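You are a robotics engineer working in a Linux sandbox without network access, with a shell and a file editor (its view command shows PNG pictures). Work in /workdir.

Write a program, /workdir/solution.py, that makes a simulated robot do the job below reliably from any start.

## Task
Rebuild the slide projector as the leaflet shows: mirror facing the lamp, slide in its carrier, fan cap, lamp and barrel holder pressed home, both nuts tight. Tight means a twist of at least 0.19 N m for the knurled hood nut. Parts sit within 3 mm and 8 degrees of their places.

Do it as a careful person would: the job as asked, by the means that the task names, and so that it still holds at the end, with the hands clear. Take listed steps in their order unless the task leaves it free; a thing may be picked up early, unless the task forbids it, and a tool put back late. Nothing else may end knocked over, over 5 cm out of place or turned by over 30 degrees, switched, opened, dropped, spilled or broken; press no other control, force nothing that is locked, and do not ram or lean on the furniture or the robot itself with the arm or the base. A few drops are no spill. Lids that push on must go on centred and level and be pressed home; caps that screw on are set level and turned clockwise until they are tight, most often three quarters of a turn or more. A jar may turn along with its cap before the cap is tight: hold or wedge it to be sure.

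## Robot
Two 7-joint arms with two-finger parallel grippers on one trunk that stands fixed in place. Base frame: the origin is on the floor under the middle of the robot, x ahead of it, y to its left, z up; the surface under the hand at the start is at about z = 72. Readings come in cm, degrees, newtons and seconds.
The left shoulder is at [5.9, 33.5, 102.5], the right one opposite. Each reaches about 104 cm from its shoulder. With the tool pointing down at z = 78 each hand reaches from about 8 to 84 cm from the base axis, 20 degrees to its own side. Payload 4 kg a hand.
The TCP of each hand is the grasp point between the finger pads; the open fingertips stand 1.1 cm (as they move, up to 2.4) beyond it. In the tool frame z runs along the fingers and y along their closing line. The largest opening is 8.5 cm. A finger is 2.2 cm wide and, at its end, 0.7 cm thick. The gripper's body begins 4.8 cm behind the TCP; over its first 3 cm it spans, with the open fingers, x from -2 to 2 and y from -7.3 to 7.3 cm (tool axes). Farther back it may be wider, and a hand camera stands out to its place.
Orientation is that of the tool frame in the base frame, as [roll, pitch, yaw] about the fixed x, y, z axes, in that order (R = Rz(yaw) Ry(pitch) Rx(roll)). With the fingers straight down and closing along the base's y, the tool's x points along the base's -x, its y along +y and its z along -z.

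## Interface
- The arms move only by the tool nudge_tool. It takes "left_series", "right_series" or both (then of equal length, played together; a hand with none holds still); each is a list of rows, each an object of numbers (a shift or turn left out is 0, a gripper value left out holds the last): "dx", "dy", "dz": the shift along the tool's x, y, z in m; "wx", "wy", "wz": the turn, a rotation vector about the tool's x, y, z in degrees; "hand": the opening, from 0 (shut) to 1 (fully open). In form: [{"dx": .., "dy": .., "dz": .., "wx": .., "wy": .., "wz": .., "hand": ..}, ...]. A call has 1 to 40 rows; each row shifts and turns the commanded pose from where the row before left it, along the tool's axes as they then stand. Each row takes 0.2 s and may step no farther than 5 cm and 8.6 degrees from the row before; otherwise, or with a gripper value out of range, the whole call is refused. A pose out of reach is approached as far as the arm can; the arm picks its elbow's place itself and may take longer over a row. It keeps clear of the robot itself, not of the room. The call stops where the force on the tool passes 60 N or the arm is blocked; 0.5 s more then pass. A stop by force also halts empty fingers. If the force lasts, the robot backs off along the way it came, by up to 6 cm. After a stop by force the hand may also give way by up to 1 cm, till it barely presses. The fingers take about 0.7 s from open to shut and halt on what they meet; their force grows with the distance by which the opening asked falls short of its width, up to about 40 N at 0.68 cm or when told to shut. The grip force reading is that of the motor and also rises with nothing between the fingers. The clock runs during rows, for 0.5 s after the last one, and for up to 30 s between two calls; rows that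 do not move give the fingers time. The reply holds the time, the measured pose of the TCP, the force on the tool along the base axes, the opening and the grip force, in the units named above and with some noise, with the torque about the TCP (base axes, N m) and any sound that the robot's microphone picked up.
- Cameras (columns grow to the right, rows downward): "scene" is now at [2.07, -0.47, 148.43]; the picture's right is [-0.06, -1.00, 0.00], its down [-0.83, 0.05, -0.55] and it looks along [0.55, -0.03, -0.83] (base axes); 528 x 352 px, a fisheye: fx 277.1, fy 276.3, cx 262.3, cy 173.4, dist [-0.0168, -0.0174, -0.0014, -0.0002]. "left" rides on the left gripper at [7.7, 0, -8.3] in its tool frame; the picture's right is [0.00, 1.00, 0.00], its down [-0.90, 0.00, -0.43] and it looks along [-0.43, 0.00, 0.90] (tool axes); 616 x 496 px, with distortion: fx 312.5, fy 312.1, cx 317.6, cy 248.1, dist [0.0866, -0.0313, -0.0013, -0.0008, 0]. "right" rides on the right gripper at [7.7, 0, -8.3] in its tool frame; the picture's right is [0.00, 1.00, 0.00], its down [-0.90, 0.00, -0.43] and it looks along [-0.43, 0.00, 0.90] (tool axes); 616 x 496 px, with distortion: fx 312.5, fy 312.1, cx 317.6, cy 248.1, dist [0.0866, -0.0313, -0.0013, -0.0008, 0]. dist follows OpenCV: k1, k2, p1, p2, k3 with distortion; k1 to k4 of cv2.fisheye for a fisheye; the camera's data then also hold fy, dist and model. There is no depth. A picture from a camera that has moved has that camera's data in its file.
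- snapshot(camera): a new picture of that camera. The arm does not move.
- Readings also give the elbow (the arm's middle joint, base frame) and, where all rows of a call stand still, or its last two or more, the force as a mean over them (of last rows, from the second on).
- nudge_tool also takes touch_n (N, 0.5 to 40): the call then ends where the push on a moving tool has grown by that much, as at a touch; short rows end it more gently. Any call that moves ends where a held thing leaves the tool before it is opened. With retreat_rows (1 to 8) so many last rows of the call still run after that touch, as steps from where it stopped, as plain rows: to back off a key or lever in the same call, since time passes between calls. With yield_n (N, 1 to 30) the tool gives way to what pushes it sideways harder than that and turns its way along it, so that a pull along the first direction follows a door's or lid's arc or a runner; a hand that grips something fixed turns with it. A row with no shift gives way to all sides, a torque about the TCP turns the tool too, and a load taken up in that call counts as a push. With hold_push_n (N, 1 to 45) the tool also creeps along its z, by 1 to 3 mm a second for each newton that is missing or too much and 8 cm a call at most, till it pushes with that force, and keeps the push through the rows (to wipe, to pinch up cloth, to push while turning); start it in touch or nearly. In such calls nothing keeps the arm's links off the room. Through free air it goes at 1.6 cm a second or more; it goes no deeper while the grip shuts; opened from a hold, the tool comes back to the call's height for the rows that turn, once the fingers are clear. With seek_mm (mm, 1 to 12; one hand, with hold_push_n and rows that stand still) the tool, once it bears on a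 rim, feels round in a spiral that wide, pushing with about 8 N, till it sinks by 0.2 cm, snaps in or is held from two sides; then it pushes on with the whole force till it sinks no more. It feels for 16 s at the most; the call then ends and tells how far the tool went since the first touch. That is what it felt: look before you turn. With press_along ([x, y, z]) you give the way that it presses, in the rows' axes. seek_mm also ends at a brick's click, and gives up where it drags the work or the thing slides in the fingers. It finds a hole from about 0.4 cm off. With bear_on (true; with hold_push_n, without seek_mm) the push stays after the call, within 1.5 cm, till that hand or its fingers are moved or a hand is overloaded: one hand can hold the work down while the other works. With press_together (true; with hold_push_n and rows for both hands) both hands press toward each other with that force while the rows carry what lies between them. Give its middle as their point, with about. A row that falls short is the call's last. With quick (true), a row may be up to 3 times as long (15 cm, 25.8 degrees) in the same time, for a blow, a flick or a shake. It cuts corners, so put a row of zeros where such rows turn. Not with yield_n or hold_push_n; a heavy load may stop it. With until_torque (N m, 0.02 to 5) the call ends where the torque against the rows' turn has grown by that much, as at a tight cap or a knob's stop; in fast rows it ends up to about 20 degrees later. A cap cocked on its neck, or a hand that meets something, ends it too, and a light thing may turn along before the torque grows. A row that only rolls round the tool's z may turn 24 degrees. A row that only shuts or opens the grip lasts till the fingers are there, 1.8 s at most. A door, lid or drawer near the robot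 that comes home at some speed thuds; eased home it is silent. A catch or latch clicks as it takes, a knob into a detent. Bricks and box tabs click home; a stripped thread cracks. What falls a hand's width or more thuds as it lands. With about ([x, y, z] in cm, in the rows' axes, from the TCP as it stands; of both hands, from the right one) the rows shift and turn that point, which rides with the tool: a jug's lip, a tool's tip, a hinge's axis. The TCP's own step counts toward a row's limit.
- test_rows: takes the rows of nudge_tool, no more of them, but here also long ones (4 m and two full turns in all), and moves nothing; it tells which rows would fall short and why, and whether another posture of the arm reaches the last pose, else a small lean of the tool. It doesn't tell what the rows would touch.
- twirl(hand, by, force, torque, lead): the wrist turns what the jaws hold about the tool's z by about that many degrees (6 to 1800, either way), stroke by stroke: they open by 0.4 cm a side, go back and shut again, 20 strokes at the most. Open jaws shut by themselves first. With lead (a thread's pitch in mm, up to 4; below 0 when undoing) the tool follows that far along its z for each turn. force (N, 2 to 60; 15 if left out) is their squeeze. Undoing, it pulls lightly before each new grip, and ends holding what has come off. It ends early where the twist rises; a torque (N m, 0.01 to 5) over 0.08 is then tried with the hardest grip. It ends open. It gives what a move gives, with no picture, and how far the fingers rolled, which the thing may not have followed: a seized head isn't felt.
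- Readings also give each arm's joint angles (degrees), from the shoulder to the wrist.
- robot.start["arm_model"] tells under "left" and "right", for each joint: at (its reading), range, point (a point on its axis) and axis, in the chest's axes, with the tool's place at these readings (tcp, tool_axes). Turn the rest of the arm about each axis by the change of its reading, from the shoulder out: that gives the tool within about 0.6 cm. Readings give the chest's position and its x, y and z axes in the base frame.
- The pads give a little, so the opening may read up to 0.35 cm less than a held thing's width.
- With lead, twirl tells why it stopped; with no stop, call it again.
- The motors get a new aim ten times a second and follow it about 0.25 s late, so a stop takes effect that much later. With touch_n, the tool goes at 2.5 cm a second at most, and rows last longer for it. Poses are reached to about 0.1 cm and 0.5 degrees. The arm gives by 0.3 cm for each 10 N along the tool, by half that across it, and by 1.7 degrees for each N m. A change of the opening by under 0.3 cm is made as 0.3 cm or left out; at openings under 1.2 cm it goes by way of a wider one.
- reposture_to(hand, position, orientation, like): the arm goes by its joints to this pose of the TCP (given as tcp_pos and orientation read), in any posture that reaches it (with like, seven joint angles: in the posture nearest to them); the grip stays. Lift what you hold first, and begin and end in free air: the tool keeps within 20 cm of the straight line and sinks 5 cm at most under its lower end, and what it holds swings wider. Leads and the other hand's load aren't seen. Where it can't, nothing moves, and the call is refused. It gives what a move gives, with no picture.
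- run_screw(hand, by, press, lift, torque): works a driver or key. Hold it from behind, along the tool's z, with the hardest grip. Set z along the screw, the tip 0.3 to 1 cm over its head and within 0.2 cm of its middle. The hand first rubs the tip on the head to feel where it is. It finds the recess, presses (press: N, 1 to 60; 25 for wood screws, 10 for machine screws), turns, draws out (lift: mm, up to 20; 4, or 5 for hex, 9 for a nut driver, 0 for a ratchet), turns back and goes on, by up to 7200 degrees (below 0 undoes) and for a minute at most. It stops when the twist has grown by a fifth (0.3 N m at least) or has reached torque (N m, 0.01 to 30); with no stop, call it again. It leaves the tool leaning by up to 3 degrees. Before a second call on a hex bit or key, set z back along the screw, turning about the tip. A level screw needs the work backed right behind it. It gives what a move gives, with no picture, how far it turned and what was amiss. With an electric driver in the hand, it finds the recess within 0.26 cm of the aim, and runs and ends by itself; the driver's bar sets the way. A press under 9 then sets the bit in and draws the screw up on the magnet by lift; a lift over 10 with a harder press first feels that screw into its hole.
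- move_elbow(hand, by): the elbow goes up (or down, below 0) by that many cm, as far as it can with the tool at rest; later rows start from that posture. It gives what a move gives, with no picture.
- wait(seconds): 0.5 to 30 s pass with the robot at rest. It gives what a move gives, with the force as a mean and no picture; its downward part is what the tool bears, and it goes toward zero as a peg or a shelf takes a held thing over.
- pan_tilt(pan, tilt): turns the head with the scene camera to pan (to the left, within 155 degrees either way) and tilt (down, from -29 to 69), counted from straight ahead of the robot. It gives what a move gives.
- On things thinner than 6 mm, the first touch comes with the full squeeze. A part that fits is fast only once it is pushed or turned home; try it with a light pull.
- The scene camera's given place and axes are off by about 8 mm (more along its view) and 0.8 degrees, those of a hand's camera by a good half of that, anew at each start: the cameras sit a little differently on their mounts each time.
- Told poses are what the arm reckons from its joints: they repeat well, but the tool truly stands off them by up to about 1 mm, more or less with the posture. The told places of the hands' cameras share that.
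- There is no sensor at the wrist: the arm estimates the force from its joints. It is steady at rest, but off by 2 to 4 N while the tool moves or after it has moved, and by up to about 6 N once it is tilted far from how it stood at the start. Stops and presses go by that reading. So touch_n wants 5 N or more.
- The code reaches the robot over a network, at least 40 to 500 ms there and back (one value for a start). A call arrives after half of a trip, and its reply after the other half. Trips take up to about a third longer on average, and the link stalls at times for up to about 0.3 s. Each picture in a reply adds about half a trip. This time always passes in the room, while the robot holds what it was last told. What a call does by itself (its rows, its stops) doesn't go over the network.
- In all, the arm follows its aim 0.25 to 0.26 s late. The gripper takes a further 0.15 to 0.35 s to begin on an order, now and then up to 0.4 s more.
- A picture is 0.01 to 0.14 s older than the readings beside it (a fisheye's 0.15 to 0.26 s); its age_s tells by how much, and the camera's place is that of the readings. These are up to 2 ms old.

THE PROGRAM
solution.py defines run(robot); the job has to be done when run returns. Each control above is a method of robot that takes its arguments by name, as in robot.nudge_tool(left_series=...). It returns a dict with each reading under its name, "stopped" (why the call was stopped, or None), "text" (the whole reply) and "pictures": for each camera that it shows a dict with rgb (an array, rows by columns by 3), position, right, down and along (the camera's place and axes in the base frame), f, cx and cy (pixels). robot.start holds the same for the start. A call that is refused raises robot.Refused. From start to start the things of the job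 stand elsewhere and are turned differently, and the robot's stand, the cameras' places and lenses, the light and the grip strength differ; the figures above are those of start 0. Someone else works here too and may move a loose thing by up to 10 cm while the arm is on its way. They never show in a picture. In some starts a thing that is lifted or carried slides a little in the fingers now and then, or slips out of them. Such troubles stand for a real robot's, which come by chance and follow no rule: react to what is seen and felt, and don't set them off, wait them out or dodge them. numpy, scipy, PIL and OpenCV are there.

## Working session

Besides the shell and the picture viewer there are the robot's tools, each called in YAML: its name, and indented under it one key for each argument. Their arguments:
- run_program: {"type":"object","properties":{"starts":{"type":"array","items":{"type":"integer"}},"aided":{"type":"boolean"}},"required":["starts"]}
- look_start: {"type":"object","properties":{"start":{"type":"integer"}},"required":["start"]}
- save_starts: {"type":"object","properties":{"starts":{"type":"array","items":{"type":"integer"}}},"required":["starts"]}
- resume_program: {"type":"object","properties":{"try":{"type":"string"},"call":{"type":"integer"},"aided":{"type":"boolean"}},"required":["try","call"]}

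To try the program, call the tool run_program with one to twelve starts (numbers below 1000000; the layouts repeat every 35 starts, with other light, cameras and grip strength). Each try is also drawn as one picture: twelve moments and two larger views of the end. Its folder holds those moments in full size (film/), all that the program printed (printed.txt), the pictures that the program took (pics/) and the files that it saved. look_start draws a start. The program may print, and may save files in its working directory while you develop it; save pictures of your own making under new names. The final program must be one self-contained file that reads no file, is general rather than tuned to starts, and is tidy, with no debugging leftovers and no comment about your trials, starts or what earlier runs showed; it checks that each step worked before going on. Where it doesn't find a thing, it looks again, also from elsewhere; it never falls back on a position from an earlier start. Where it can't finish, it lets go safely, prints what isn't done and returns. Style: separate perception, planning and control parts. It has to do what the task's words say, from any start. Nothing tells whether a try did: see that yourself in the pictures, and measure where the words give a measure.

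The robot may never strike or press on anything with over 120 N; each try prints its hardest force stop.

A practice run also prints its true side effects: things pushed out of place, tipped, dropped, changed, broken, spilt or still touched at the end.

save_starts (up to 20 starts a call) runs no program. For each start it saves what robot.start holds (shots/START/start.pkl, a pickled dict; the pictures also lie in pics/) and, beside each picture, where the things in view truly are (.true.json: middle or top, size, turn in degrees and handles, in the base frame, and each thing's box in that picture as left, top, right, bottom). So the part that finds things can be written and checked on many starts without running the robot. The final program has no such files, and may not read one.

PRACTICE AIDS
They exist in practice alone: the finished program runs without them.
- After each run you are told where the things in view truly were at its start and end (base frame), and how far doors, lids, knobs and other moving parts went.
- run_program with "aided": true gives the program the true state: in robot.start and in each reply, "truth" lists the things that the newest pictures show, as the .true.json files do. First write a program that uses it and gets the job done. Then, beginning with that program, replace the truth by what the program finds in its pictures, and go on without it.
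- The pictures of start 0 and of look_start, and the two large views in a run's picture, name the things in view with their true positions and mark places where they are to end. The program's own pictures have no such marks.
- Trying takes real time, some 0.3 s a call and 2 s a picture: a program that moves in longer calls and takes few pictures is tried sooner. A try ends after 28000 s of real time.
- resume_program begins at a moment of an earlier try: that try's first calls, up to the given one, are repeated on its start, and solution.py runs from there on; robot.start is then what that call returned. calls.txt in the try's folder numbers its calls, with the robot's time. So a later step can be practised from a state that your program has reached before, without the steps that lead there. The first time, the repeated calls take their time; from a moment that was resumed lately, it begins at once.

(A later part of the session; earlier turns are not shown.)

```bash
cd /workdir && cat src/40_search.py src/45_world.py src/50_kinematics.py
```

```text
# ======================================================================================
# Perception: the search for things
# ======================================================================================

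CELL = 0.5
BENCH_GRID = np.dstack(np.meshgrid(np.arange(20, 106, CELL), np.arange(-72, 72, CELL), indexing="ij"))


def relief(world, without):
    """The height of the table or of the known things on it, over the bench grid."""
    heights = np.full(BENCH_GRID.shape[:2], world.level, np.float32)
    for thing in world.known(without):
        points = apply(thing.pose, thing.kind.shape.cloud)
        cells = np.clip(np.round((points[:, :2] - BENCH_GRID[0, 0]) / CELL).astype(int), 0, np.subtract(heights.shape, 1))
        np.maximum.at(heights, tuple(cells.T), points[:, 2])
    return cv2.morphologyEx(heights, cv2.MORPH_CLOSE, np.ones((3, 3)))


def likely_places(thing, views, world, count):
    """The points on the relief over which the views show a patch of the thing's colour."""
    kind = thing.kind
    extent = np.ptp(np.vstack([s.points for s in kind.shape.solids if s.colour == kind.mark]), axis=0)
    ground = np.dstack([BENCH_GRID, relief(world, [thing])])
    total, weight = np.zeros((2, *ground.shape[:2]), np.float32)
    for view in views:
        window = Window(view, world, [thing], view.eye + view.pose[:3, 2], 1.0, 170)
        pixels = window.project(ground + Z * min(0.6 * extent.min(), 0.6 * extent[2])) + window.half
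        seen = sample(np.float32(window.visible), pixels) * (abs(pixels - window.half).max(-1) < window.half)
        total += seen * sample(np.maximum(window.evidence(kind.mark), 0), pixels)
        weight += seen
    width = 0.35 * np.sort(extent)[1] / CELL
    inner, outer = (cv2.GaussianBlur(total, (0, 0), w) / (cv2.GaussianBlur(weight, (0, 0), w) + 0.5) for w in (width, 2.5 * width))
    patches = inner - 1.3 * outer
    peaks = (patches == cv2.dilate(patches, np.ones((2 * int(2 * width) + 3,) * 2))) & (patches > max(0.005, 0.25 * patches.max()))
    peaks &= ground[..., 2] < relief(world, [thing, *world.loose()]) + 0.3
    return ground[peaks][np.argsort(-patches[peaks])[:count]]


def best_views(views, point, count):
    """The views that show the point largest, those in which the fingers hide it last."""
    def rank(view):
        around = point + 1.5 * np.vstack([np.eye(3)[:2], -np.eye(3)[:2], Z])
        return view.in_sight(around, [view.fingers]).mean() / np.linalg.norm(view.eye - point)
    ranks = [rank(view) for view in views]
    return [views[k] for k in np.argsort(ranks)[::-1][:count] if ranks[k] > 0]


def upright(down):
    """The least turn that makes this direction point down."""
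    axis = np.cross(down, -Z)
    return turn(unit(axis) if np.linalg.norm(axis) > 1e-6 else X, angle_between(down, -Z))


def resting_turns(kind):
    step = np.clip(60 / kind.shape.radius, 4, 15)
    return [turn(Z, yaw) @ upright(down) for down in kind.downs
            for yaw in np.arange(0, 360 / (kind.folds if abs(down[2]) > 0.999 else 1), step)]


def grain(shape):
    """The size of a pixel, in cm, that is fine enough for judging this shape by its colours."""
    return min(shape.radius / 16, 0.2 + shape.radius / 50)


def windows_on(thing, middle, views, world, margin):
    size = grain(thing.kind.shape)
    half = int(1.2 * (thing.kind.shape.radius + margin) / size)
    return [Window(view, world, [thing], middle, half * size / np.linalg.norm(view.eye - middle), half) for view in views]


def slide_stencils(thing, place, turns, views, world):
    """For each turn the resting pose near a place whose colours suit the views best; the best first."""
    shape = thing.kind.shape
    margin, half = min(0.6 * shape.radius + 0.8, 7), int(1.2 * shape.radius / grain(shape))
    middle = place + Z * shape.half_size.min()
    windows = windows_on(thing, middle, views, world, margin)
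    across = np.arange(-margin, margin, grain(shape))
    shifts = np.array(list(product(across, across, np.arange(-1.2, 1.21, 0.4)))).reshape(-1, 7, 3)
    pixels = [window.project(middle + shifts) + window.half - half for window in windows]
    worth = {colour: np.clip(np.mean(shape.skin[2] == colour), 0.01, 1) ** -0.5 for colour in shape.colours}
    found = []
    for rotation in turns:
        pose = pose_of(middle, rotation[:3, :3]) @ shift(*-shape.middle)
        rise = Z * (place[2] - apply(pose, shape.corners)[:, 2].min())
        score = 0
        for window, at in zip(windows, pixels):
            matches = sum(worth[colour] * cv2.matchTemplate(window.evidence(colour), stencil, cv2.TM_CCORR)
                          for colour, stencil in window.stencils(shape, pose, half).items())
            score = score + sample(matches, at + window.project(middle + rise))
        score = score * (1 - 0.12 * abs(shifts[..., 2]))
        found.append((score.max(), shift(*shifts.reshape(-1, 3)[score.argmax()] + rise) @ pose))
    return [pose for score, pose in sorted(found, key=lambda entry: -entry[0]) if score > 0]


def shortlist(poses, count):
    """The first few poses, and the first for each side that may be down."""
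    sides = [tuple(pose[2, :3].round(1) + 0.0) for pose in poses]
    return [pose for k, pose in enumerate(poses) if k < count or sides[k] not in sides[:k]]


def coarse_poses(thing, place, turns, views, world, count):
    """Slide the stencils twice, since their perspective is right only near where they start."""
    poses = slide_stencils(thing, place, turns, views, world)
    if poses:
        place = np.r_[apply(poses[0], thing.kind.shape.middle)[:2], place[2]]
        poses = slide_stencils(thing, place, shortlist(poses, 4 * count), views, world)
    return shortlist(poses, count)


def colour_agreement(thing, pose, views, world):
    """The mean evidence for the thing's colours where the pose puts them."""
    total = area = 0.0
    for window in windows_on(thing, apply(pose, thing.kind.shape.middle), views, world, 0):
        for colour, stencil in window.stencils(thing.kind.shape, pose).items():
            total, area = total + (stencil * window.evidence(colour)).sum(), area + (stencil * window.visible).sum()
    return total / (area + 10)


def footing(thing, pose, world):
    """Near 1 where the thing stands on the table or a fixture and reaches into nothing, else less."""
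    points = apply(pose, thing.kind.shape.cloud)
    gaps = {other: other.kind.shape.gap_to(apply(inverse(other.pose), points), 3) for other in world.known([thing])}
    afloat = min([points[:, 2].min() - world.level] + [gaps[other] for other in world.known([thing, *world.loose()])])
    return 1 / (1 + (max(abs(afloat), -min(gaps.values(), default=0)) / 0.9) ** 4)


def refine(thing, pose, views, world, spread=None):
    """Fit the edges from a rough pose, and weigh the colours and the footing there."""
    if not views:
        return Fit(pose)
    tilt = min(12, 40 / thing.kind.shape.radius ** 1.5)
    pixel = min(np.linalg.norm(view.eye - pose[:3, 3]) / view.focal[0] for view in views)
    reaches = np.geomspace(np.clip(0.6 / pixel, 6, 10), 2, 6)
    fit = fit_edges(thing.kind.shape, pose, views, spread or (1, 1, 0.5, tilt, tilt, 10), reaches, world.screens([thing]))
    fit.colours = colour_agreement(thing, fit.pose, views, world)
    if thing in world.loose():
        fit.footing = footing(thing, fit.pose, world)
    return fit


def best_of(fits):
    return max(fits, key=lambda fit: fit.merit, default=Fit())


def fit_near(thing, place, views, world):
    """The best fit of the thing as it rests near a place."""
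    views = best_views(views, place + Z, 3)
    poses = coarse_poses(thing, place, resting_turns(thing.kind), views, world, 5) if views else []
    return best_of(refine(thing, pose, views, world) for pose in poses)


def fit_leaning(thing, place, views, world):
    """The best fit of the thing near a place in any attitude, as when it leans on something."""
    turns = Rotation.random(600 // min(thing.kind.folds, 4), 0).as_matrix()
    poses = slide_stencils(thing, place, [pose_of(rotation=rotation) for rotation in turns], views, world)
    return best_of(refine(thing, pose, views, world) for pose in poses[:80])


def measure(thing, views, world):
    """The best fit of a thing in close views of the place where it is believed to be."""
    if thing.carrier is not None:
        return best_of(refine(thing, shift(z=proud) @ thing.pose, views, world) for proud in (0, 0.35, 0.8))
    foot = np.r_[thing.middle[:2], apply(thing.pose, thing.kind.shape.corners)[:, 2].min()]
    fit = best_of([refine(thing, thing.pose, views, world), fit_near(thing, foot, views, world)])
    if thing in world.parts and not fit.convinces and fit.colours > 0:
        foot[:2] = apply(fit.pose, thing.kind.shape.middle)[:2]
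        fit = best_of([fit, fit_leaning(thing, foot, views, world)])
    return fit


def follow(fixture, views, world, play):
    """Fit the base or the rack, which may have crept by about play; tells whether it still seems to be there."""
    spread = (play, play, 0.04, 0.03, 0.03, 2 * play)
    fit = fit_edges(fixture.kind.shape, fixture.pose, views, spread, (6, 4, 3, 2, 2), world.screens([fixture]))
    if fit.support > 0.35:
        world.move(fixture, fit.pose)
    fixture.doubted = fit.support <= 0.35 and fit.seen > 300
    return not fixture.doubted


def search(thing, views, world, refuted=()):
    """The best fit of the thing anywhere in the views but at the refuted places."""
    places = [place for place in likely_places(thing, views, world, 4 + len(refuted))
              if all(np.linalg.norm(place[:2] - other[:2]) > 2.5 for other in refuted)]
    fits = [fit_near(thing, place, views, world) for place in places[:4]]
    return best_of(fits)


def search_rack(plate, views, world):
    """The plate's fit in the rack, when the free slots are shared out among all the missing plates."""
    missing = [part for part in world.parts if part.kind in PLATES and part.pose is None]
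    fits = [[Fit() for _ in RACK_SLOTS] for _ in missing]
    for (row, part), (column, (slot, half)) in product(enumerate(missing), enumerate(RACK_SLOTS)):
        pose = world.rack.pose @ slot
        if part.kind.shape.half_size[0] < half and all(apart(pose, thing.pose)[0] > 1 for thing in world.known()):
            fits[row][column] = refine(part, pose, best_views(views, pose[:3, 3], 3), world, (0.2, 0.2, 0.1, 1, 2, 2))
    _, columns = linear_sum_assignment([[fit.merit for fit in row] for row in fits], maximize=True)
    return fits[missing.index(plate)][columns[missing.index(plate)]]


def disc_contrast(thing, face, radii, view, world):
    """How much a disc on a face, whose z is its normal, stands out from its rim; None if that is hidden."""
    circle = rotations(Z, np.arange(0, 360, 10)) @ X
    rings = apply(face, np.multiply.outer(radii, circle))
    seen = np.all([view.in_sight(ring, [view.fingers, *world.screens([thing])]) for ring in rings], 0)
    if seen.sum() < 6 or unit(view.eye - face[:3, 3]) @ face[:3, 2] < 0.25:
        return None
    disc, rim = np.log(sample(view.soft, view.project(rings[:, seen])) + 8)
    return np.median(abs(disc - rim).max(-1))


def is_reversed(part, views, world):
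    """Whether the mirror's pane or the cap's hole is on the other side than its pose says."""
    if part.kind is MIRROR:
        faces, radii, usual = [turn(Y, 90 * side) @ shift(z=0.32) for side in (1, -1)], (1.6, 2.2), 0.2
    elif part.kind is CAP:
        faces, radii, usual = [turn(X, 180), shift(z=1.18)], (0.1, 0.55), 0.4
    else:
        return False
    votes = 0.0
    for (face, side), view in product(zip(faces, (1, -1)), views):
        contrast = disc_contrast(part, part.pose @ face, radii, view, world)
        votes += 0 if contrast is None else side * (contrast - usual)
    return votes < 0


def reverse(part, world):
    """Note that the part is the other way round; the plates in the rack all face the same way."""
    middle = shift(*part.kind.shape.middle)
    flip = middle @ turn(X, 180) @ inverse(middle) if part.kind is CAP else turn(Z, 180)
    for thing in world.known():
        if thing is part or thing.carrier is part.carrier is world.rack:
            thing.pose = thing.pose @ flip


def settled(kind, pose):
    """The pose without the slight tilt by which it may differ from one of rest."""
    down = -pose[2, :3]
    rests = [np.r_[np.hypot(*d[:2]) * unit(down[:2]), d[2]] for d in kind.downs] if kind.rolls else [*np.eye(3), *-np.eye(3)]
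    rest = min(rests, key=lambda d: angle_between(d, down))
    if angle_between(rest, down) > 3 + 6 / kind.shape.radius:
        return pose
    middle = shift(*apply(pose, kind.shape.middle))
    return middle @ upright(pose[:3, :3] @ rest) @ inverse(middle) @ pose


def fit_in_hand(part, hold, view, world):
    """The part's pose in the tool's frame; it may have slid between the pads, most likely downward, or swung."""
    shape, up = part.kind.shape, view.tool[2, :3] * (1, 0, 1)
    pinch, middle = shift(z=fingertip(view.gap) - 0.8), apply(hold, shape.middle)
    swing = np.r_[np.cross(np.radians(Y), middle - pinch[:3, 3]), Y]
    screens = [(other, inverse(view.tool) @ pose, margin) for other, pose, margin in world.screens()]

    def fit_from(drop, pitch):
        start = shift(*-drop * up) @ pinch @ turn(Y, pitch) @ inverse(pinch) @ hold
        ways = np.vstack([np.diag((0.3, 0.04, 0.3, 0.3, 0.2, 0.3)), 4 * np.sign(pitch) * swing])
        fit = fit_edges(shape, start, [view.from_tool()], ways, (8, 6, 4, 3, 2, 2), screens)
        colours = colour_agreement(part, view.tool @ fit.pose, [view], world)
        return fit.support + 0.7 * colours - 0.1 * apart(hold, fit.pose)[0] - 0.15 * (pitch != 0), fit

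    fits = [fit_from(drop, 0) for drop in (0, 0.35, 0.7)]
    if max(fit.support for _, fit in fits) < 0.55:
        fits += [fit_from(drop, pitch) for drop, pitch in product((-0.5, 0, 0.5, 1.1), (0, -7, 7, -16, 16))]
    _, fit = max(fits, key=lambda entry: entry[0])

    # One view tells distance poorly: a part that only looks a little nearer or farther has not moved.
    sight, move = unit(middle - view.camera.mount[:3, 3]), apply(fit.pose, shape.middle) - middle
    farther = move @ sight
    if abs(np.cross(move, sight)[1]) < 0.12 and abs(farther) < 0.5:
        fit.pose = shift(*-farther * sight) @ fit.pose
    return fit


def turn_to_pins(lamp, views, world):
    """The lamp's pose, turned about its axis to where the views show its pins."""
    scores = []
    for angle in range(0, 180, 2):
        pose, score = lamp.pose @ turn(Z, angle), 0.0
        screens = [(LAMP_BODY, pose, 0.02), *world.screens([lamp])]
        for view in views:
            fit = fit_edges(LAMP_PINS, pose, [view], (0.07, 0.07, 0.07, 0.01, 0.01, 0.01), (3, 2), screens)
            score += fit.support * fit.seen / (fit.seen + 15)
        scores.append(score)
    return lamp.pose @ turn(Z, 2 * gaussian_filter1d(scores, 1.5, mode="wrap").argmax())


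def find_leaflet(views, world):
    """The leaflet stands behind the base; it only matters as something to keep clear of."""
    pose = world.base.pose @ shift(3, 32)
    near = best_views(views, apply(pose, (0, -10, 2)), 4)
    turns = [turn(Z, yaw) @ pose for yaw in range(-6, 7, 2)]
    pose = (coarse_poses(world.leaflet, pose[:3, 3], turns, near, world, 2) + [pose])[0]
    pose[2, 3] = world.level
    return fit_edges(LEAFLET.shape, pose, near, (2, 2, 0.01, 0.01, 0.01, 2), (12, 9, 6, 4)).pose


# ======================================================================================
# Perception: what is believed about the bench
# ======================================================================================

@dataclass(eq=False)
class Thing:
    """One thing on the bench; it has no pose while it is unseen or in a hand."""
    kind: Kind
    pose: np.ndarray = None
    carrier: object = None      # the base or the rack, if it sits in one of them
    fast: bool = False          # it has been pressed home or screwed tight
    doubted: bool = False       # the latest look did not show it at its pose

    @property
    def middle(self):
        return apply(self.pose, self.kind.shape.middle)


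class World:
    def __init__(self):
        self.level = 72.0
        self.bench, self.leaflet, self.base, self.board, self.rack = map(Thing, (BENCH, LEAFLET, BASE, BOARD, RACK))
        self.parts = [Thing(kind) for kind in (HOOD, *PLATES, WHEEL, CARRIER, HOLDER, LAMP, BARREL, CAP, NUT, NUT)]
        self.balked = []        # the tool's poses at setbacks; others are preferred from then on

    def known(self, without=()):
        return [thing for thing in (self.leaflet, self.base, self.board, self.rack, *self.parts)
                if thing.pose is not None and thing not in without]

    def loose(self):
        return [part for part in self.parts if part.carrier is None]

    def neighbours(self, part, reach):
        """The other loose parts within reach of this one, the nearest first."""
        points = apply(part.pose, part.kind.shape.cloud)
        gaps = {other: other.kind.shape.gap_to(apply(inverse(other.pose), points), reach)
                for other in self.known([part]) if other in self.loose()}
        return sorted((other for other in gaps if gaps[other] < reach), key=gaps.get)

    def screens(self, without=()):
        """The known things, as they hide others."""
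        return [(thing.kind.shape, thing.pose, -0.03) for thing in self.known(without)]

    def move(self, thing, pose):
        """Note a thing's new pose, and that of the parts that sit in it."""
        for part in self.known():
            if part.carrier is thing:
                part.pose = pose @ inverse(thing.pose) @ part.pose
        thing.pose = pose


# ======================================================================================
# Planning: arm kinematics
# ======================================================================================

ARM_ROLLS = np.array([-25.0, 0, -50, 25, -75, -100])      # values of the third joint that are tried


def rotations(axis, degrees):
    """Rotation matrices about one axis for an array of angles."""
    cross = np.cross(np.eye(3), axis)
    angles = np.radians(degrees)[..., None, None]
    return np.eye(3) + np.sin(angles) * cross + (1 - np.cos(angles)) * (cross @ cross)


def wrapped(degrees):
    return (degrees + 180) % 360 - 180


class Kinematics:
    """An arm with a shoulder, an elbow and a ball wrist, built from the robot's own model."""

    def __init__(self, model, chest):
        self.limits = np.array(model["range"], float)
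        self.axes, self.points = unit(model["axis"]) @ chest[:3, :3].T, apply(chest, model["point"])
        self.tool = chest @ pose_of(model["tcp"], Rotation.from_matrix(np.transpose(model["tool_axes"])).as_matrix())
        links = self.links(-np.array([model["at"]], float))[0]
        self.axes = np.einsum("jab,jb->ja", links[:, :3, :3], self.axes)
        self.points = np.einsum("jab,jb->ja", links[:, :3, :3], self.points) + links[:, :3, 3]
        self.tool = links[6] @ self.tool
        self.wrist_in_tool = apply(inverse(self.tool), self.points[5])

    def links(self, joints):
        """How far the link after each joint has moved from where it is at zero angles."""
        links = np.tile(np.eye(4), joints.shape + (1, 1))
        for j in range(joints.shape[1]):
            links[:, j, :3, :3] = rotations(self.axes[j], joints[:, j])
            links[:, j, :3, 3] = self.points[j] - links[:, j, :3, :3] @ self.points[j]
            if j:
                links[:, j] = links[:, j - 1] @ links[:, j]
        return links

    def forward(self, joints):
        return self.links(np.atleast_2d(joints))[:, 6] @ self.tool

    def place_wrists(self, wrists, rolls):
        """The first four joints that bring the wrist to these points, and the miss."""
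        away = wrists - self.points[1]
        bend = 2 * np.degrees(np.arccos(np.clip(np.linalg.norm(away, axis=1) / 74, 0, 0.99)))
        slope = np.degrees(np.arctan2(np.hypot(away[:, 0], away[:, 1]), away[:, 2]))
        heading = np.degrees(np.arctan2(away[:, 1], away[:, 0])) * self.axes[0, 2]
        joints = np.c_[heading, slope - 0.43 * bend * np.cos(np.radians(rolls)), rolls, bend]
        for _ in range(9):
            links = self.links(joints)
            turns = links[:, :, :3, :3]
            reached = turns[:, 3] @ self.points[5] + links[:, 3, :3, 3]
            levers = reached[:, None] - np.einsum("njab,jb->nja", turns, self.points[:4]) - links[:, :, :3, 3]
            motion = np.radians(np.cross(np.einsum("njab,jb->nja", turns, self.axes[:4]), levers))[:, (0, 1, 3)]
            miss = wrists - reached
            step = np.linalg.solve(motion @ motion.transpose(0, 2, 1) + 1e-4 * np.eye(3), motion @ miss[..., None])
            joints[:, (0, 1, 3)] += np.clip(step[..., 0], -20, 20)
        return joints, np.linalg.norm(miss, axis=1)

    def solve(self, poses):
        """For each pose the handiest joint angles and their cost, infinite where out of reach."""
        poses = np.repeat(np.reshape(poses, (-1, 4, 4)), len(ARM_ROLLS), 0)
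        wrists = poses[:, :3, :3] @ self.wrist_in_tool + poses[:, :3, 3]
        arm, miss = self.place_wrists(wrists, np.resize(ARM_ROLLS, len(poses)))
        rest = self.links(arm)[:, 3, :3, :3].transpose(0, 2, 1) @ poses[:, :3, :3] @ self.tool[:3, :3].T
        basis = np.column_stack([np.cross(self.axes[5], self.axes[4]), self.axes[5], self.axes[4]])
        m = basis.T @ rest @ basis
        wrist = np.degrees([np.arctan2(m[:, 1, 2], m[:, 0, 2]), np.arccos(np.clip(m[:, 2, 2], -1, 1)),
                            np.arctan2(m[:, 2, 1], -m[:, 2, 0]) * np.sign(self.axes[6] @ self.axes[4])]).T
        joints = wrapped(np.c_[arm, wrist])
        margins = np.minimum(joints - self.limits[:, 0], self.limits[:, 1] - joints)
        margins[:, 5] = np.minimum(margins[:, 5], joints[:, 5] - 8)
        costs = (((joints[:, 2] - ARM_ROLLS[0]) / 60) ** 2 + (np.maximum(22 - margins, 0) ** 2).sum(1) / 150
                 + (joints[:, 4] / 110) ** 2 + (joints[:, 6] / 220) ** 2)
        costs[(miss > 0.05) | (margins.min(1) < 4) | (wrists[:, 0] < 20)] = np.inf
        costs, joints = costs.reshape(-1, len(ARM_ROLLS)), joints.reshape(-1, len(ARM_ROLLS), 7)
        rows, best = np.arange(len(costs)), costs.argmin(1)
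        return joints[rows, best], costs[rows, best]
```

```bash
cd /workdir && cat src/55_ways.py src/60_grasps.py
```

```text
# ======================================================================================
# Planning: clearances, ways and viewpoints
# ======================================================================================

SMALL_MOVE = 35         # joint travel up to which the tool goes in a straight line


class Obstacles:
    """The bench and the known things, less some, for judging clearances."""

    def __init__(self, world, without=()):
        self.level, self.bench, self.balked = world.level, world.bench.pose, world.balked
        clouds = [apply(thing.pose, thing.kind.shape.cloud) for thing in world.known(without)]
        if self.bench is not None:
            clouds.append(apply(self.bench, BENCH.shape.outline[0]))
        self.points = np.vstack(clouds + [np.zeros((1, 3))])

    def clearance(self, shape, pose, enough, floor_bonus=0.0):
        """The gap between a posed shape and all else, counted up to enough."""
        corners = apply(pose, shape.corners)
        least = min(enough, corners[:, 2].min() - self.level + floor_bonus)
        if self.bench is not None:
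            least = min(least, BENCH.shape.distance(apply(inverse(self.bench), corners)).min())
        near = self.points[self.points[:, 2] > corners[:, 2].min() - enough]
        return min(least, shape.gap_to(apply(inverse(pose), near), enough))


def between(start, end, shares):
    offset = offset_between(start, end)
    return [offset_by(start, offset * share) for share in shares]


def raised(pose, height):
    return shift(z=height) @ pose


def leg_clearance(kinematics, obstacles, body, start, end, enough):
    """The least clearance on the way between two (pose, joints) stops."""
    if abs(end[1] - start[1]).max() <= SMALL_MOVE:
        distance, angle = apart(start[0], end[0])
        poses = between(start[0], end[0], np.linspace(0, 1, 2 + int(distance / 1.5 + angle / 8)))
    else:
        poses = kinematics.forward(np.linspace(start[1], end[1], 2 + int(abs(end[1] - start[1]).max() / 3)))
    least = enough
    for pose in poses:
        least = min(least, obstacles.clearance(body, pose, enough))
        if least < 0:
            break
    return least


def plan_way(kinematics, obstacles, body, start, end):
    """The (pose, joints) stops that take the body to the end, over and round the obstacles."""
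    def aloft(stop, z, inward):
        back = unit((kinematics.points[1] - stop[0][:3, 3]) * (1, 1, 0)) * inward
        pose = shift(*back[:2], z - stop[0][2, 3]) @ stop[0]
        joints, costs = kinematics.solve(pose)
        if apart(pose, stop[0])[0] < 0.5:
            return []
        return [(pose, joints[0])] if np.isfinite(costs[0]) else [None]

    wanted = 2.5
    at_ends = [obstacles.clearance(body, stop[0], wanted) - 0.15 for stop in (start, end)]
    top = max(start[0][2, 3], end[0][2, 3])
    detours = sorted(product((0, 4, 8, 13, 19), (0, 6, 14), (0, 6, 14)), key=sum)
    best, best_spare = [end], -np.inf
    for detour in [None, *detours]:
        vias = [] if detour is None else aloft(start, top + detour[0], detour[1]) + aloft(end, top + detour[0], detour[2])
        if any(via is None for via in vias):
            continue
        stops, spare = [start, *vias, end], 0
        for a, b in zip(stops, stops[1:]):
            needed = wanted - 0.2
            if abs(b[1] - a[1]).max() <= SMALL_MOVE:
                needed = min(1.5, at_ends[0] if a is start else wanted, at_ends[1] if b is end else wanted)
            spare = min(spare, leg_clearance(kinematics, obstacles, body, a, b, wanted) - needed)
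            if spare <= best_spare:
                break
        if spare > best_spare:
            best, best_spare = stops[1:], spare
        if spare >= 0:
            break
    return best if best_spare > -1 else None


def viewing_pose(target, distance, heading, dip):
    """The tool's pose for a look at the target along a heading, dipping below level."""
    camera = turn(Z, heading) @ turn(Y, 90 + dip) @ turn(Z, 90) @ shift(z=-distance)
    return shift(*target) @ camera @ inverse(CAMERA_IN_TOOL)


def handiest(arm, poses, extra_costs, accept):
    """The accepted pose that is cheapest to reach and to stand at, or None."""
    joints, costs = arm.kinematics.solve(poses)
    costs = costs + extra_costs + abs(joints - arm.joints).max(1) / 120
    return next((poses[k] for k in costs.argsort() if np.isfinite(costs[k]) and accept(poses[k])), None)


def plan_look(arm, world, thing, earlier, distance):
    """A pose for a clear, close look at the thing from another side than the earlier views.

    A plate is looked at from both faces, a lying lamp from both flanks and from the end with the pins.
    """
    obstacles, screens = Obstacles(world), world.screens([thing])
    points = apply(thing.pose, thing.kind.shape.cloud[::len(thing.kind.shape.cloud) // 24])
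    side = unit(np.cross(thing.pose[:3, 2], Z)) if thing.kind is LAMP else thing.pose[:3, 0]
    poses, costs = [], []
    for heading, dip, farther in product(range(0, 360, 30), (55, 70, 85, 105), (0, 6)):
        poses.append(viewing_pose(thing.middle, distance + farther, heading, dip))
        eye = apply(poses[-1], CAMERA_IN_TOOL[:3, 3])
        novelty = min([40] + [angle_between(eye - thing.middle, view.eye - thing.middle) for view in earlier])
        costs.append(((40 - novelty) / 12) ** 2 + ((dip - 65) / 30) ** 2 + farther / 6 + 6 * hidden(eye, points, screens).mean())
        if thing.kind in (*PLATES, LAMP):
            facings = [unit(point - thing.middle) @ side for point in (eye, *[view.eye for view in earlier])]
            costs[-1] += 15 * max(0.45 - (-np.sign(facings[-1]) * facings[0] if earlier else abs(facings[0])), 0)
        if thing.kind is LAMP and thing.carrier is None:
            costs[-1] += 25 * max(0.4 + unit(eye - thing.middle) @ thing.pose[:3, 2], 0)
    return handiest(arm, np.array(poses), np.array(costs), lambda pose: obstacles.clearance(gripper(FULL_GAP), pose, 2.5) >= 2.5)


# ======================================================================================
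# Planning: grasps and transfers
# ======================================================================================

# Where on the pad a part may be taken: sideways, behind the tip, and the cost of that.
PAD_SPOTS = ((0, 1.1, 0.0), (0, 0.55, 0.4), (0.62, 0.48, 0.9), (-0.62, 0.48, 0.9), *[(x, 0.3, MAKESHIFT) for x in (0, 0.62, -0.62)])
PICK_PLAY, RELEASE_PLAY, TIGHT_PLAY = 1.2, 0.7, 0.5     # how much wider than the part the fingers open
HOVER = 6.0             # the height from which a part is approached
HANDY = 11.0            # transfers that cost more are worth a regrasp


@dataclass
class Transfer:
    """One hand takes a part up and puts it down; hold is the part's pose in the tool's frame."""
    arm: object
    hold: np.ndarray
    width: float
    play: float
    start: np.ndarray
    goal: np.ndarray
    cost: float


@lru_cache(maxsize=None)
def grasps_of(kind):
    """Tool poses in the part's frame, with their widths and costs."""
    tools, widths, costs = [], [], []
    for pinch, flip in product(kind.pinches, (1,) if kind.folds % 2 == 0 else (1, -1)):
        y = flip * np.asarray(pinch.across)
        for z in rotations(y, np.arange(0, 360, 15)) @ (X if y[2] else -Z):
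            for (rank, point), (x, depth, cost) in product(enumerate(pinch.points), PAD_SPOTS):
                tools.append(pose_of(point, np.column_stack([np.cross(y, z), y, z])) @ shift(-x, 0, depth - fingertip(pinch.width)))
                end_on = unit(apply(tools[-1], CAMERA_IN_TOOL[:3, 3]) - kind.shape.middle)[2]
                widths.append(pinch.width)
                costs.append(pinch.cost + cost + 0.3 * rank + 10 * max(end_on - 0.82, 0))
    return np.array(tools), np.array(widths), np.array(costs)


def leaning_costs(tools, widths, level):
    """The cost of tilting the tool; it may neither point up nor dig its pads into the table."""
    lean = np.degrees(np.arccos(np.clip(-tools[..., 2, 2], -1, 1)))
    corners = (tools[..., 2, 3] + tools[..., 2, 2] * (fingertip(widths) - 0.48) - 0.62 * abs(tools[..., 2, 0])
               - abs(tools[..., 2, 1]) * (widths / 2 + 1) - 0.48)
    costs = lean / 30 + (lean / 60) ** 2 + (lean / 65) ** 6 + (tools[..., 2, 1] / 0.25) ** 2
    return np.where((lean < 76) & (corners > level + 0.05), costs, np.inf)


class Station:
    """The ways in which a hand can stand at a part that has a certain pose."""

    def __init__(self, arms, kind, pose, obstacles, play, coaxial=False, room=0.15):
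        tools, self.widths, _ = grasps_of(kind)
        self.arms, self.obstacles, self.play, self.room = arms, obstacles, play, room
        self.poses = pose @ np.array(kind.alike)
        self.tools = self.poses @ tools[:, None]
        self.costs = leaning_costs(self.tools, self.widths[:, None], obstacles.level)
        for balked in obstacles.balked:
            over_it = np.linalg.norm(self.tools[..., :2, 3] - balked[:2, 3], axis=-1) < 1.2
            self.costs += 4 * (over_it & ((self.tools[..., :3, :3] * balked[:3, :3]).sum((-2, -1)) > 2.85))
        if coaxial:
            self.costs[(tools[:, 2, 2] > -0.999) | tools[:, :2, 3].round(2).any(1)] = np.inf
        self.at_least = self.costs.min(1)       # for each grasp; it grows as more is worked out
        self.crowding, self.offers = lru_cache(maxsize=None)(self.crowding), lru_cache(maxsize=None)(self.offers)

    def tilt_from(self, other):
        """By how much the part has to be tilted to stand as at the other station."""
        return angle_between(self.poses[:, 2, :3], other.poses[0, 2, :3]).min()

    def crowding(self, grasp, member):
        """The cost of the least clearance as the hand comes down or goes up."""
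        tool, width, least = self.tools[grasp, member], self.widths[grasp], 0.8
        for gap, height in ((width + self.play, 0), (width, 0), *product([width + self.play], (1.5, 3, 4.5, HOVER))):
            least = self.obstacles.clearance(gripper(gap), raised(tool, height), least, floor_bonus=0.3)
            if least < self.room:
                return np.inf
        return 6 * (0.8 - least) ** 2 + 300 * max(0.15 - least, 0)

    def offer(self, arm, grasp):
        """The cost of the cheapest of the part's alike poses for this arm and grasp, and that pose."""
        members = np.flatnonzero(np.isfinite(self.costs[grasp]))
        tools = self.tools[grasp, members]
        joints, costs = arm.kinematics.solve(np.vstack([tools, raised(tools, HOVER + 2)]))
        smooth = np.ptp(joints.reshape(2, -1, 7), axis=0).max(1) < 45
        costs = np.where(smooth, self.costs[grasp, members] + costs.reshape(2, -1).max(0), np.inf)
        costs += (np.maximum(-arm.outward * tools[:, 1, 3], 0) / 20) ** 2 + 0.3 * arm.parked
        best = (np.inf, 0)
        for k in costs.argsort():
            if costs[k] < best[0]:
                best = min(best, (costs[k] + self.crowding(grasp, members[k]), members[k]))
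        return best[0], self.poses[best[1]]

    def offers(self, grasp):
        offers = [self.offer(arm, grasp) for arm in self.arms]
        self.at_least[grasp] = min(cost for cost, _ in offers)
        return offers


@lru_cache(maxsize=None)
def fits_hand(kind, grasp):
    """Whether the pads alone meet the part."""
    tools, widths, _ = grasps_of(kind)
    return gripper(widths[grasp] + 0.5).gap_to(apply(inverse(tools[grasp]), kind.shape.cloud), 0.2) > 0.12


def cheapest_transfer(kind, source, target, bound=MAKESHIFT):
    """The handiest way to take the part from one station to another, if one costs under the bound."""
    tools, widths, costs = grasps_of(kind)
    at_least = costs + source.at_least + target.at_least
    best = None
    for grasp in at_least.argsort():
        if at_least[grasp] + 0.3 > bound:
            break
        if not fits_hand(kind, grasp) or min(cost for cost, _ in source.offers(grasp)) == np.inf:
            continue
        for arm, (picking, start), (placing, goal) in zip(source.arms, source.offers(grasp), target.offers(grasp)):
            if costs[grasp] + picking + placing < bound:
                bound = costs[grasp] + picking + placing
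                best = Transfer(arm, inverse(tools[grasp]), widths[grasp], source.play, start, goal, bound)
    return best


def free_places(world, without, count):
    """Roomy places on the table that are easy to reach."""
    ground = np.dstack([BENCH_GRID, np.full(BENCH_GRID.shape[:2], world.level + 0.5)])
    on_kits = BENCH.shape.distance(apply(inverse(world.bench.pose), ground.reshape(-1, 3))).reshape(ground.shape[:2]) < 0.2
    free = (relief(world, without) < world.level + 0.1) & ~on_kits & (ground[..., 0] > 28)
    room = CELL * cv2.distanceTransform(np.uint8(free), cv2.DIST_L2, 5)
    appeal = np.minimum(room, 5 + room / 2) - 0.15 * np.linalg.norm(BENCH_GRID - (52, 0), axis=2) - 20 * (room < 5)
    places = []
    for _ in range(count):
        places.append(np.r_[BENCH_GRID.reshape(-1, 2)[appeal.argmax()], world.level])
        appeal[np.linalg.norm(BENCH_GRID - places[-1][:2], axis=2) < 18] = -np.inf
    return places


def lying_at(kind, rotation, place):
    """The pose of a part that rests, so turned, with its middle over a place."""
    pose = shift(*place) @ pose_of(rotation=rotation[:3, :3]) @ shift(*-kind.shape.middle)
    return raised(pose, place[2] - apply(pose, kind.shape.corners)[:, 2].min())


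def resting_poses(part, world):
    """The poses in which the part can be left on a free piece of the table."""
    kind, obstacles = part.kind, Obstacles(world, [part])
    poses = [lying_at(kind, turn(Z, yaw) @ upright(down), place)
             for place, down in product(free_places(world, [part], 2), kind.downs + kind.tips)
             for yaw in ((0,) if kind.folds > 2 and abs(down[2]) > 0.999 else (0, 180, 90, 270, 45, 135, 225, 315))]
    return [pose for pose in poses if obstacles.clearance(kind.shape, pose, 1, floor_bonus=2) >= 1]


def plan_transfer(arms, world, part, goal, coaxial):
    """The transfer to the goal or, where that is awkward, to a pose on the table that is better to start from.

    Returns the transfer, or None, and whether it ends at the goal.
    """
    kind, obstacles = part.kind, Obstacles(world, [part])
    source = Station(arms, kind, part.pose, obstacles, PICK_PLAY)
    target = Station(arms, kind, goal, obstacles, RELEASE_PLAY, coaxial)
    direct = best = cheapest_transfer(kind, source, target)
    if direct and direct.cost <= HANDY:
        return direct, True
    bound = (direct.cost if direct else MAKESHIFT) - 3
    stopovers = [Station(arms, kind, rest, obstacles, PICK_PLAY) for rest in resting_poses(part, world)]
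    for stopover in stopovers:
        second = cheapest_transfer(kind, stopover, target, min(bound, HANDY))
        first = second and cheapest_transfer(kind, source, stopover, min((bound - second.cost) / 0.5, MAKESHIFT))
        if first:
            best, bound = first, second.cost + 0.5 * first.cost - 0.5
            if max(first.cost, second.cost) < HANDY:
                break
    if best is None:
        nearer = [stopover for stopover in stopovers if stopover.tilt_from(target) < source.tilt_from(target) + 10]
        nearer.sort(key=lambda stopover: round(stopover.tilt_from(target)))
        best = next(filter(None, (cheapest_transfer(kind, source, stopover) for stopover in nearer)), None)
    return best, best is direct


def plan_aside(arms, world, part, cramped):
    """A transfer to a free piece of the table, or None; if cramped, any grasp that barely fits will do."""
    kind, obstacles = part.kind, Obstacles(world, [part])
    play, room, bound = (TIGHT_PLAY, -0.05, 4 * MAKESHIFT) if cramped else (PICK_PLAY, 0.15, MAKESHIFT)
    source = Station(arms, kind, part.pose, obstacles, play, room=room)
    stopovers = [Station(arms, kind, rest, obstacles, PICK_PLAY) for rest in resting_poses(part, world)]
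    stopovers.sort(key=lambda stopover: round(stopover.tilt_from(source) / 30))
    return next(filter(None, (cheapest_transfer(kind, source, stopover, bound) for stopover in stopovers)), None)


def trial_offsets(kind, tool):
    """The small shifts and turns by which to aim anew when a part catches on a rim; the likeliest first."""
    steps = np.array([np.r_[0.13 * unit(np.cross(tool[:3, 1], Z)), 0, 0, 0], np.r_[0.13 * tool[:2, 1], 0, 0, 0, 0], np.r_[0, 0, 0, 5 * Z]])
    counts = np.array(list(product((0, 1, -1, 2, -2), (0, 1, -1), (0, 1, -1) if kind is LAMP else (0,))))
    return counts[np.argsort(counts ** 2 @ (1, 1.6, 1.3), kind="stable")[:15]] @ steps


def plan_rest(arm, world):
    """A pose in which the part, as it is held, can be left on the table; failing that, one just over it."""
    kind, obstacles = arm.load.kind, Obstacles(world)
    rests = np.array([rest @ alike for rest in resting_poses(arm.load, world) for alike in kind.alike])
    tools, hand = rests @ inverse(arm.hold), gripper(arm.width + RELEASE_PLAY)
    tool = handiest(arm, tools, leaning_costs(tools, arm.width, world.level),
                    lambda pose: obstacles.clearance(hand, pose, 0.2, floor_bonus=0.3) >= 0.2)
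    if tool is None:
        tool = pose_of(free_places(world, [], 1)[0], arm.pose[:3, :3])
        tool = raised(tool, world.level - apply(tool, arm.body.corners)[:, 2].min())
    return tool @ arm.hold
```

```bash
cd /workdir && cat src/70_arm.py src/75_rig.py
```

```text
# ======================================================================================
# Control: one arm
# ======================================================================================

class Setback(Exception):
    """Something did not go as planned; the step can be tried afresh."""


class Arm:
    """Turns poses into the robot's calls and keeps the latest readings."""

    def __init__(self, robot, side):
        self.robot, self.side, self.reply = robot, side, robot.start
        chest = pose_of(robot.start["chest position"], np.transpose(robot.start["chest axes"]))
        self.kinematics = Kinematics(robot.start["arm_model"][side], chest)
        self.outward = np.sign(self.kinematics.points[1, 1])
        self.camera = Camera()
        self.aim = self.pose        # the commanded pose, to which rows add
        self.parked = False
        self.load = None            # the thing in the fingers
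        self.hold = None            # its pose in the tool's frame
        self.width = None           # its width between the pads

    def reading(self, name):
        return np.array(self.reply[f"{self.side}_{name}"], float)

    @property
    def pose(self):
        return pose_of(self.reading("tcp_pos"), Rotation.from_euler("xyz", self.reading("orientation"), degrees=True).as_matrix())

    @property
    def joints(self):
        return self.reading("joint angles")

    @property
    def gap(self):
        return float(self.reading("finger_gap"))

    @property
    def stopped(self):
        return self.reply.get("stopped")

    @property
    def holding(self):
        return self.load is not None and abs(self.gap - self.width + 0.1) < 0.5

    @property
    def body(self):
        """The hand and what it holds, in the tool's frame."""
        hand = gripper(self.gap)
        return Shape(hand.solids + moved(self.hold, self.load.kind.shape.solids), 1.0) if self.load else hand

    def call(self, control, aim, **arguments):
        """Run a control; the robot drops its commanded pose where it did not get there."""
        try:
            self.reply = getattr(self.robot, control)(**arguments)
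        except self.robot.Refused as refusal:
            raise Setback(f"the robot refused a move ({refusal})") from refusal
        arrived = aim is not None and not self.stopped and np.all(np.less(apart(aim, self.pose), (0.35, 1.2)))
        self.aim = aim if arrived else self.pose
        return arrived

    def rows(self, rows, aim, **options):
        return self.call("nudge_tool", aim, **{f"{self.side}_series": rows}, **options)

    def straight(self, pose, step=4.0, rest=0, gap=None, **options):
        """Go in a straight line, step cm a row, and rest for some rows; tells if it arrived."""
        distance, angle = apart(self.aim, pose)
        count = min(40 - rest, max(1, int(np.ceil(max(distance / step, angle / 7)))))
        poses = between(self.aim, pose, np.linspace(0, 1, count + 1))
        rows = []
        for before, after in zip(poses, poses[1:]):
            local = inverse(before) @ after
            rows.append(dict(zip(("dx", "dy", "dz", "wx", "wy", "wz"), map(float, (*local[:3, 3] / 100, *rotation_vector(local))))))
        if gap is not None:
            rows[0]["hand"] = float(np.clip(gap / FULL_GAP, 0, 1))
        return self.rows(rows + [{}] * rest, pose, **options)

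    def go(self, pose, joints):
        """Go to a pose in free air: by a straight line if it is near, else by the joints, at need in two halves."""
        near = abs(joints - self.joints).max() <= SMALL_MOVE
        if near and self.straight(pose):
            return True
        if near and self.stopped:
            return False
        orientation = Rotation.from_matrix(pose[:3, :3]).as_euler("xyz", degrees=True)
        try:
            return self.call("reposture_to", pose, hand=self.side, position=pose[:3, 3].tolist(),
                             orientation=orientation.tolist(), like=joints.tolist())
        except Setback:
            if near:
                return False
        halfway = (self.joints + joints) / 2
        return self.go(self.kinematics.forward(halfway)[0], halfway) and self.go(pose, joints)

    def set_gap(self, gap):
        self.rows([{"hand": float(np.clip(gap / FULL_GAP, 0, 1))}], self.aim)

    def look(self):
        self.rows([{}], self.aim)
        return View(self.robot.snapshot(camera=self.side)["pictures"][self.side], self.camera, self.pose, self.gap)


# ======================================================================================
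# Control: moving about and looking
# ======================================================================================

SURVEY = [(40, 37, 80), (70, 37, 97), (70, 12, 97), (40, 12, 80)]       # x, y outward and dip of the views
SECOND_SURVEY = [(42, 5, 70), (66, 3, 85), (80, 12, 105), (78, 32, 100), (58, 42, 75), (42, 26, 90)]


class Rig:
    """Both arms, one at work and one parked, and what their cameras have found."""

    def __init__(self, robot):
        self.arms = [Arm(robot, "left"), Arm(robot, "right")]
        self.world = World()

    def use(self, arm):
        for other in self.arms:
            if other is not arm:
                self.park(other)
        arm.parked = False
        return arm

    def park(self, arm):
        if not arm.parked:
            self.travel(arm, shift(36, arm.outward * 50, 102) @ turn(X, 180))
            arm.parked = True

    def arm_for(self, point):
        """The arm on that side; near the middle, the one that is at work."""
        return self.use(max(self.arms, key=lambda arm: arm.outward * point[1] - 14 * arm.parked))

    def travel(self, arm, pose):
        joints, costs = arm.kinematics.solve(pose)
        way = plan_way(arm.kinematics, Obstacles(self.world), arm.body, (arm.pose, arm.joints), (pose, joints[0]))
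        if way is None or not np.isfinite(costs[0]):
            raise Setback("there is no clear way")
        for stop in way:
            if not arm.go(*stop) and (arm.stopped or apart(arm.pose, stop[0])[0] > 1):
                raise Setback(f"the {arm.side} arm stopped on its way")

    def survey(self, arm, stations):
        views = []
        self.use(arm)
        for x, y, dip in stations:
            try:
                self.travel(arm, viewing_pose((x, arm.outward * y, self.world.level), 38, 180, dip))
                views.append(arm.look())
            except Setback as setback:
                print(f"One view is left out: {setback}.")
        return views

    def look_at(self, arm, thing, count, distance=None):
        """Close views of a thing from different sides, as far as there is room for them."""
        views = []
        if arm.gap < FULL_GAP - 0.2:
            arm.set_gap(FULL_GAP)
        for _ in range(count):
            pose = plan_look(arm, self.world, thing, views, distance or 17 + 0.7 * thing.kind.shape.radius)
            if pose is not None:
                self.travel(arm, pose)
                views.append(arm.look())
        return views

    def get_bearings(self):
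        """Look over the bench, calibrate both cameras on the base and find all the things; tells that it is done."""
        world, views = self.world, []
        for stations in (SURVEY, SECOND_SURVEY):
            for arm in self.arms:
                own = self.survey(arm, stations)
                learn_table_colour(own)
                find_pads(own)
                views += own
            fit = search(world.base, views, world)
            if fit.merit > SURE:
                break
        else:
            raise Setback("the projector base is not to be seen")
        world.base.pose = world.bench.pose = fit.pose
        world.leaflet.pose = find_leaflet(views, world)
        self.spot(world.parts[0], views)
        for arm in self.arms[::-1]:
            world.base.pose = calibrate(self.look_at(self.use(arm), world.base, 3, 26), world.base.pose, (6, 4, 3, 2, 2))
        world.level = world.base.pose[2, 3]
        world.base.pose = world.bench.pose = settled(BASE, world.base.pose)
        for thing in (world.board, world.rack, *world.parts):
            self.spot(thing, views)
        return True

    def spot(self, thing, views, refuted=(), least=FAINT):
        """Search the views for a thing and note where it seems to be."""
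        world = self.world
        thing.pose = thing.carrier = None
        if thing.kind in PLATES and world.rack.pose is not None:
            fit = search_rack(thing, views, world)
            if fit.merit > LIKELY or fit.confirms:
                thing.pose, thing.carrier = fit.pose, world.rack
                return
        fit = search(thing, views, world, refuted)
        thing.pose = fit.pose if fit.merit > least else None

    def locate(self, part):
        """Find a part and measure its pose from nearby."""
        world, refuted, surveys = self.world, [], [SURVEY, SECOND_SURVEY]
        for _ in range(8):
            if part.pose is None and surveys:
                arms, stations = sorted(self.arms, key=lambda arm: arm.parked), surveys.pop(0)
                self.spot(part, [view for arm in arms for view in self.survey(arm, stations)], refuted)
            if part.pose is None:
                continue
            views = self.look_at(self.arm_for(part.middle), part, 2)
            if part.carrier and not follow(part.carrier, views, world, 0.2):
                self.relocate(part.carrier)
                continue
            fit = measure(part, views, world)
            if fit.convinces or part.carrier and fit.confirms:
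                return self.take_note(part, fit.pose, views)
            refuted.append(part.middle)
            self.spot(part, views, refuted[:-1], LIKELY)
        raise Setback(f"the {part.kind.name} is not to be found")

    def take_note(self, part, pose, views):
        """Note a part's pose, which way round it is and what lies close by."""
        world = self.world
        part.pose = settled(part.kind, pose)
        if part.carrier is not world.base and is_reversed(part, views, world):
            reverse(part, world)
        if part.carrier is None:
            if part.kind is LAMP:
                part.pose = turn_to_pins(part, views, world)
            for other in world.neighbours(part, 4):
                fit = measure(other, views, world)
                if fit.convinces:
                    other.pose = fit.pose

    def relocate(self, fixture):
        """Find the base or the rack, after it was moved, as one with the parts that sit in it."""
        seats = {part: inverse(fixture.pose) @ part.pose for part in self.world.known() if part.carrier is fixture}
        solids = [solid for part, seat in seats.items() for solid in moved(seat, part.kind.shape.solids)]
        whole = Thing(Kind(fixture.kind.name, Shape(fixture.kind.shape.solids + solids, 0.3), fixture.kind.mark), fixture.pose)
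        pose, fixture.pose = fixture.pose, None
        for part in seats:
            part.pose = None
        try:
            self.locate(whole)
            pose, fixture.doubted = whole.pose, False
        finally:
            fixture.pose = pose
            for part, seat in seats.items():
                part.pose = pose @ seat
```

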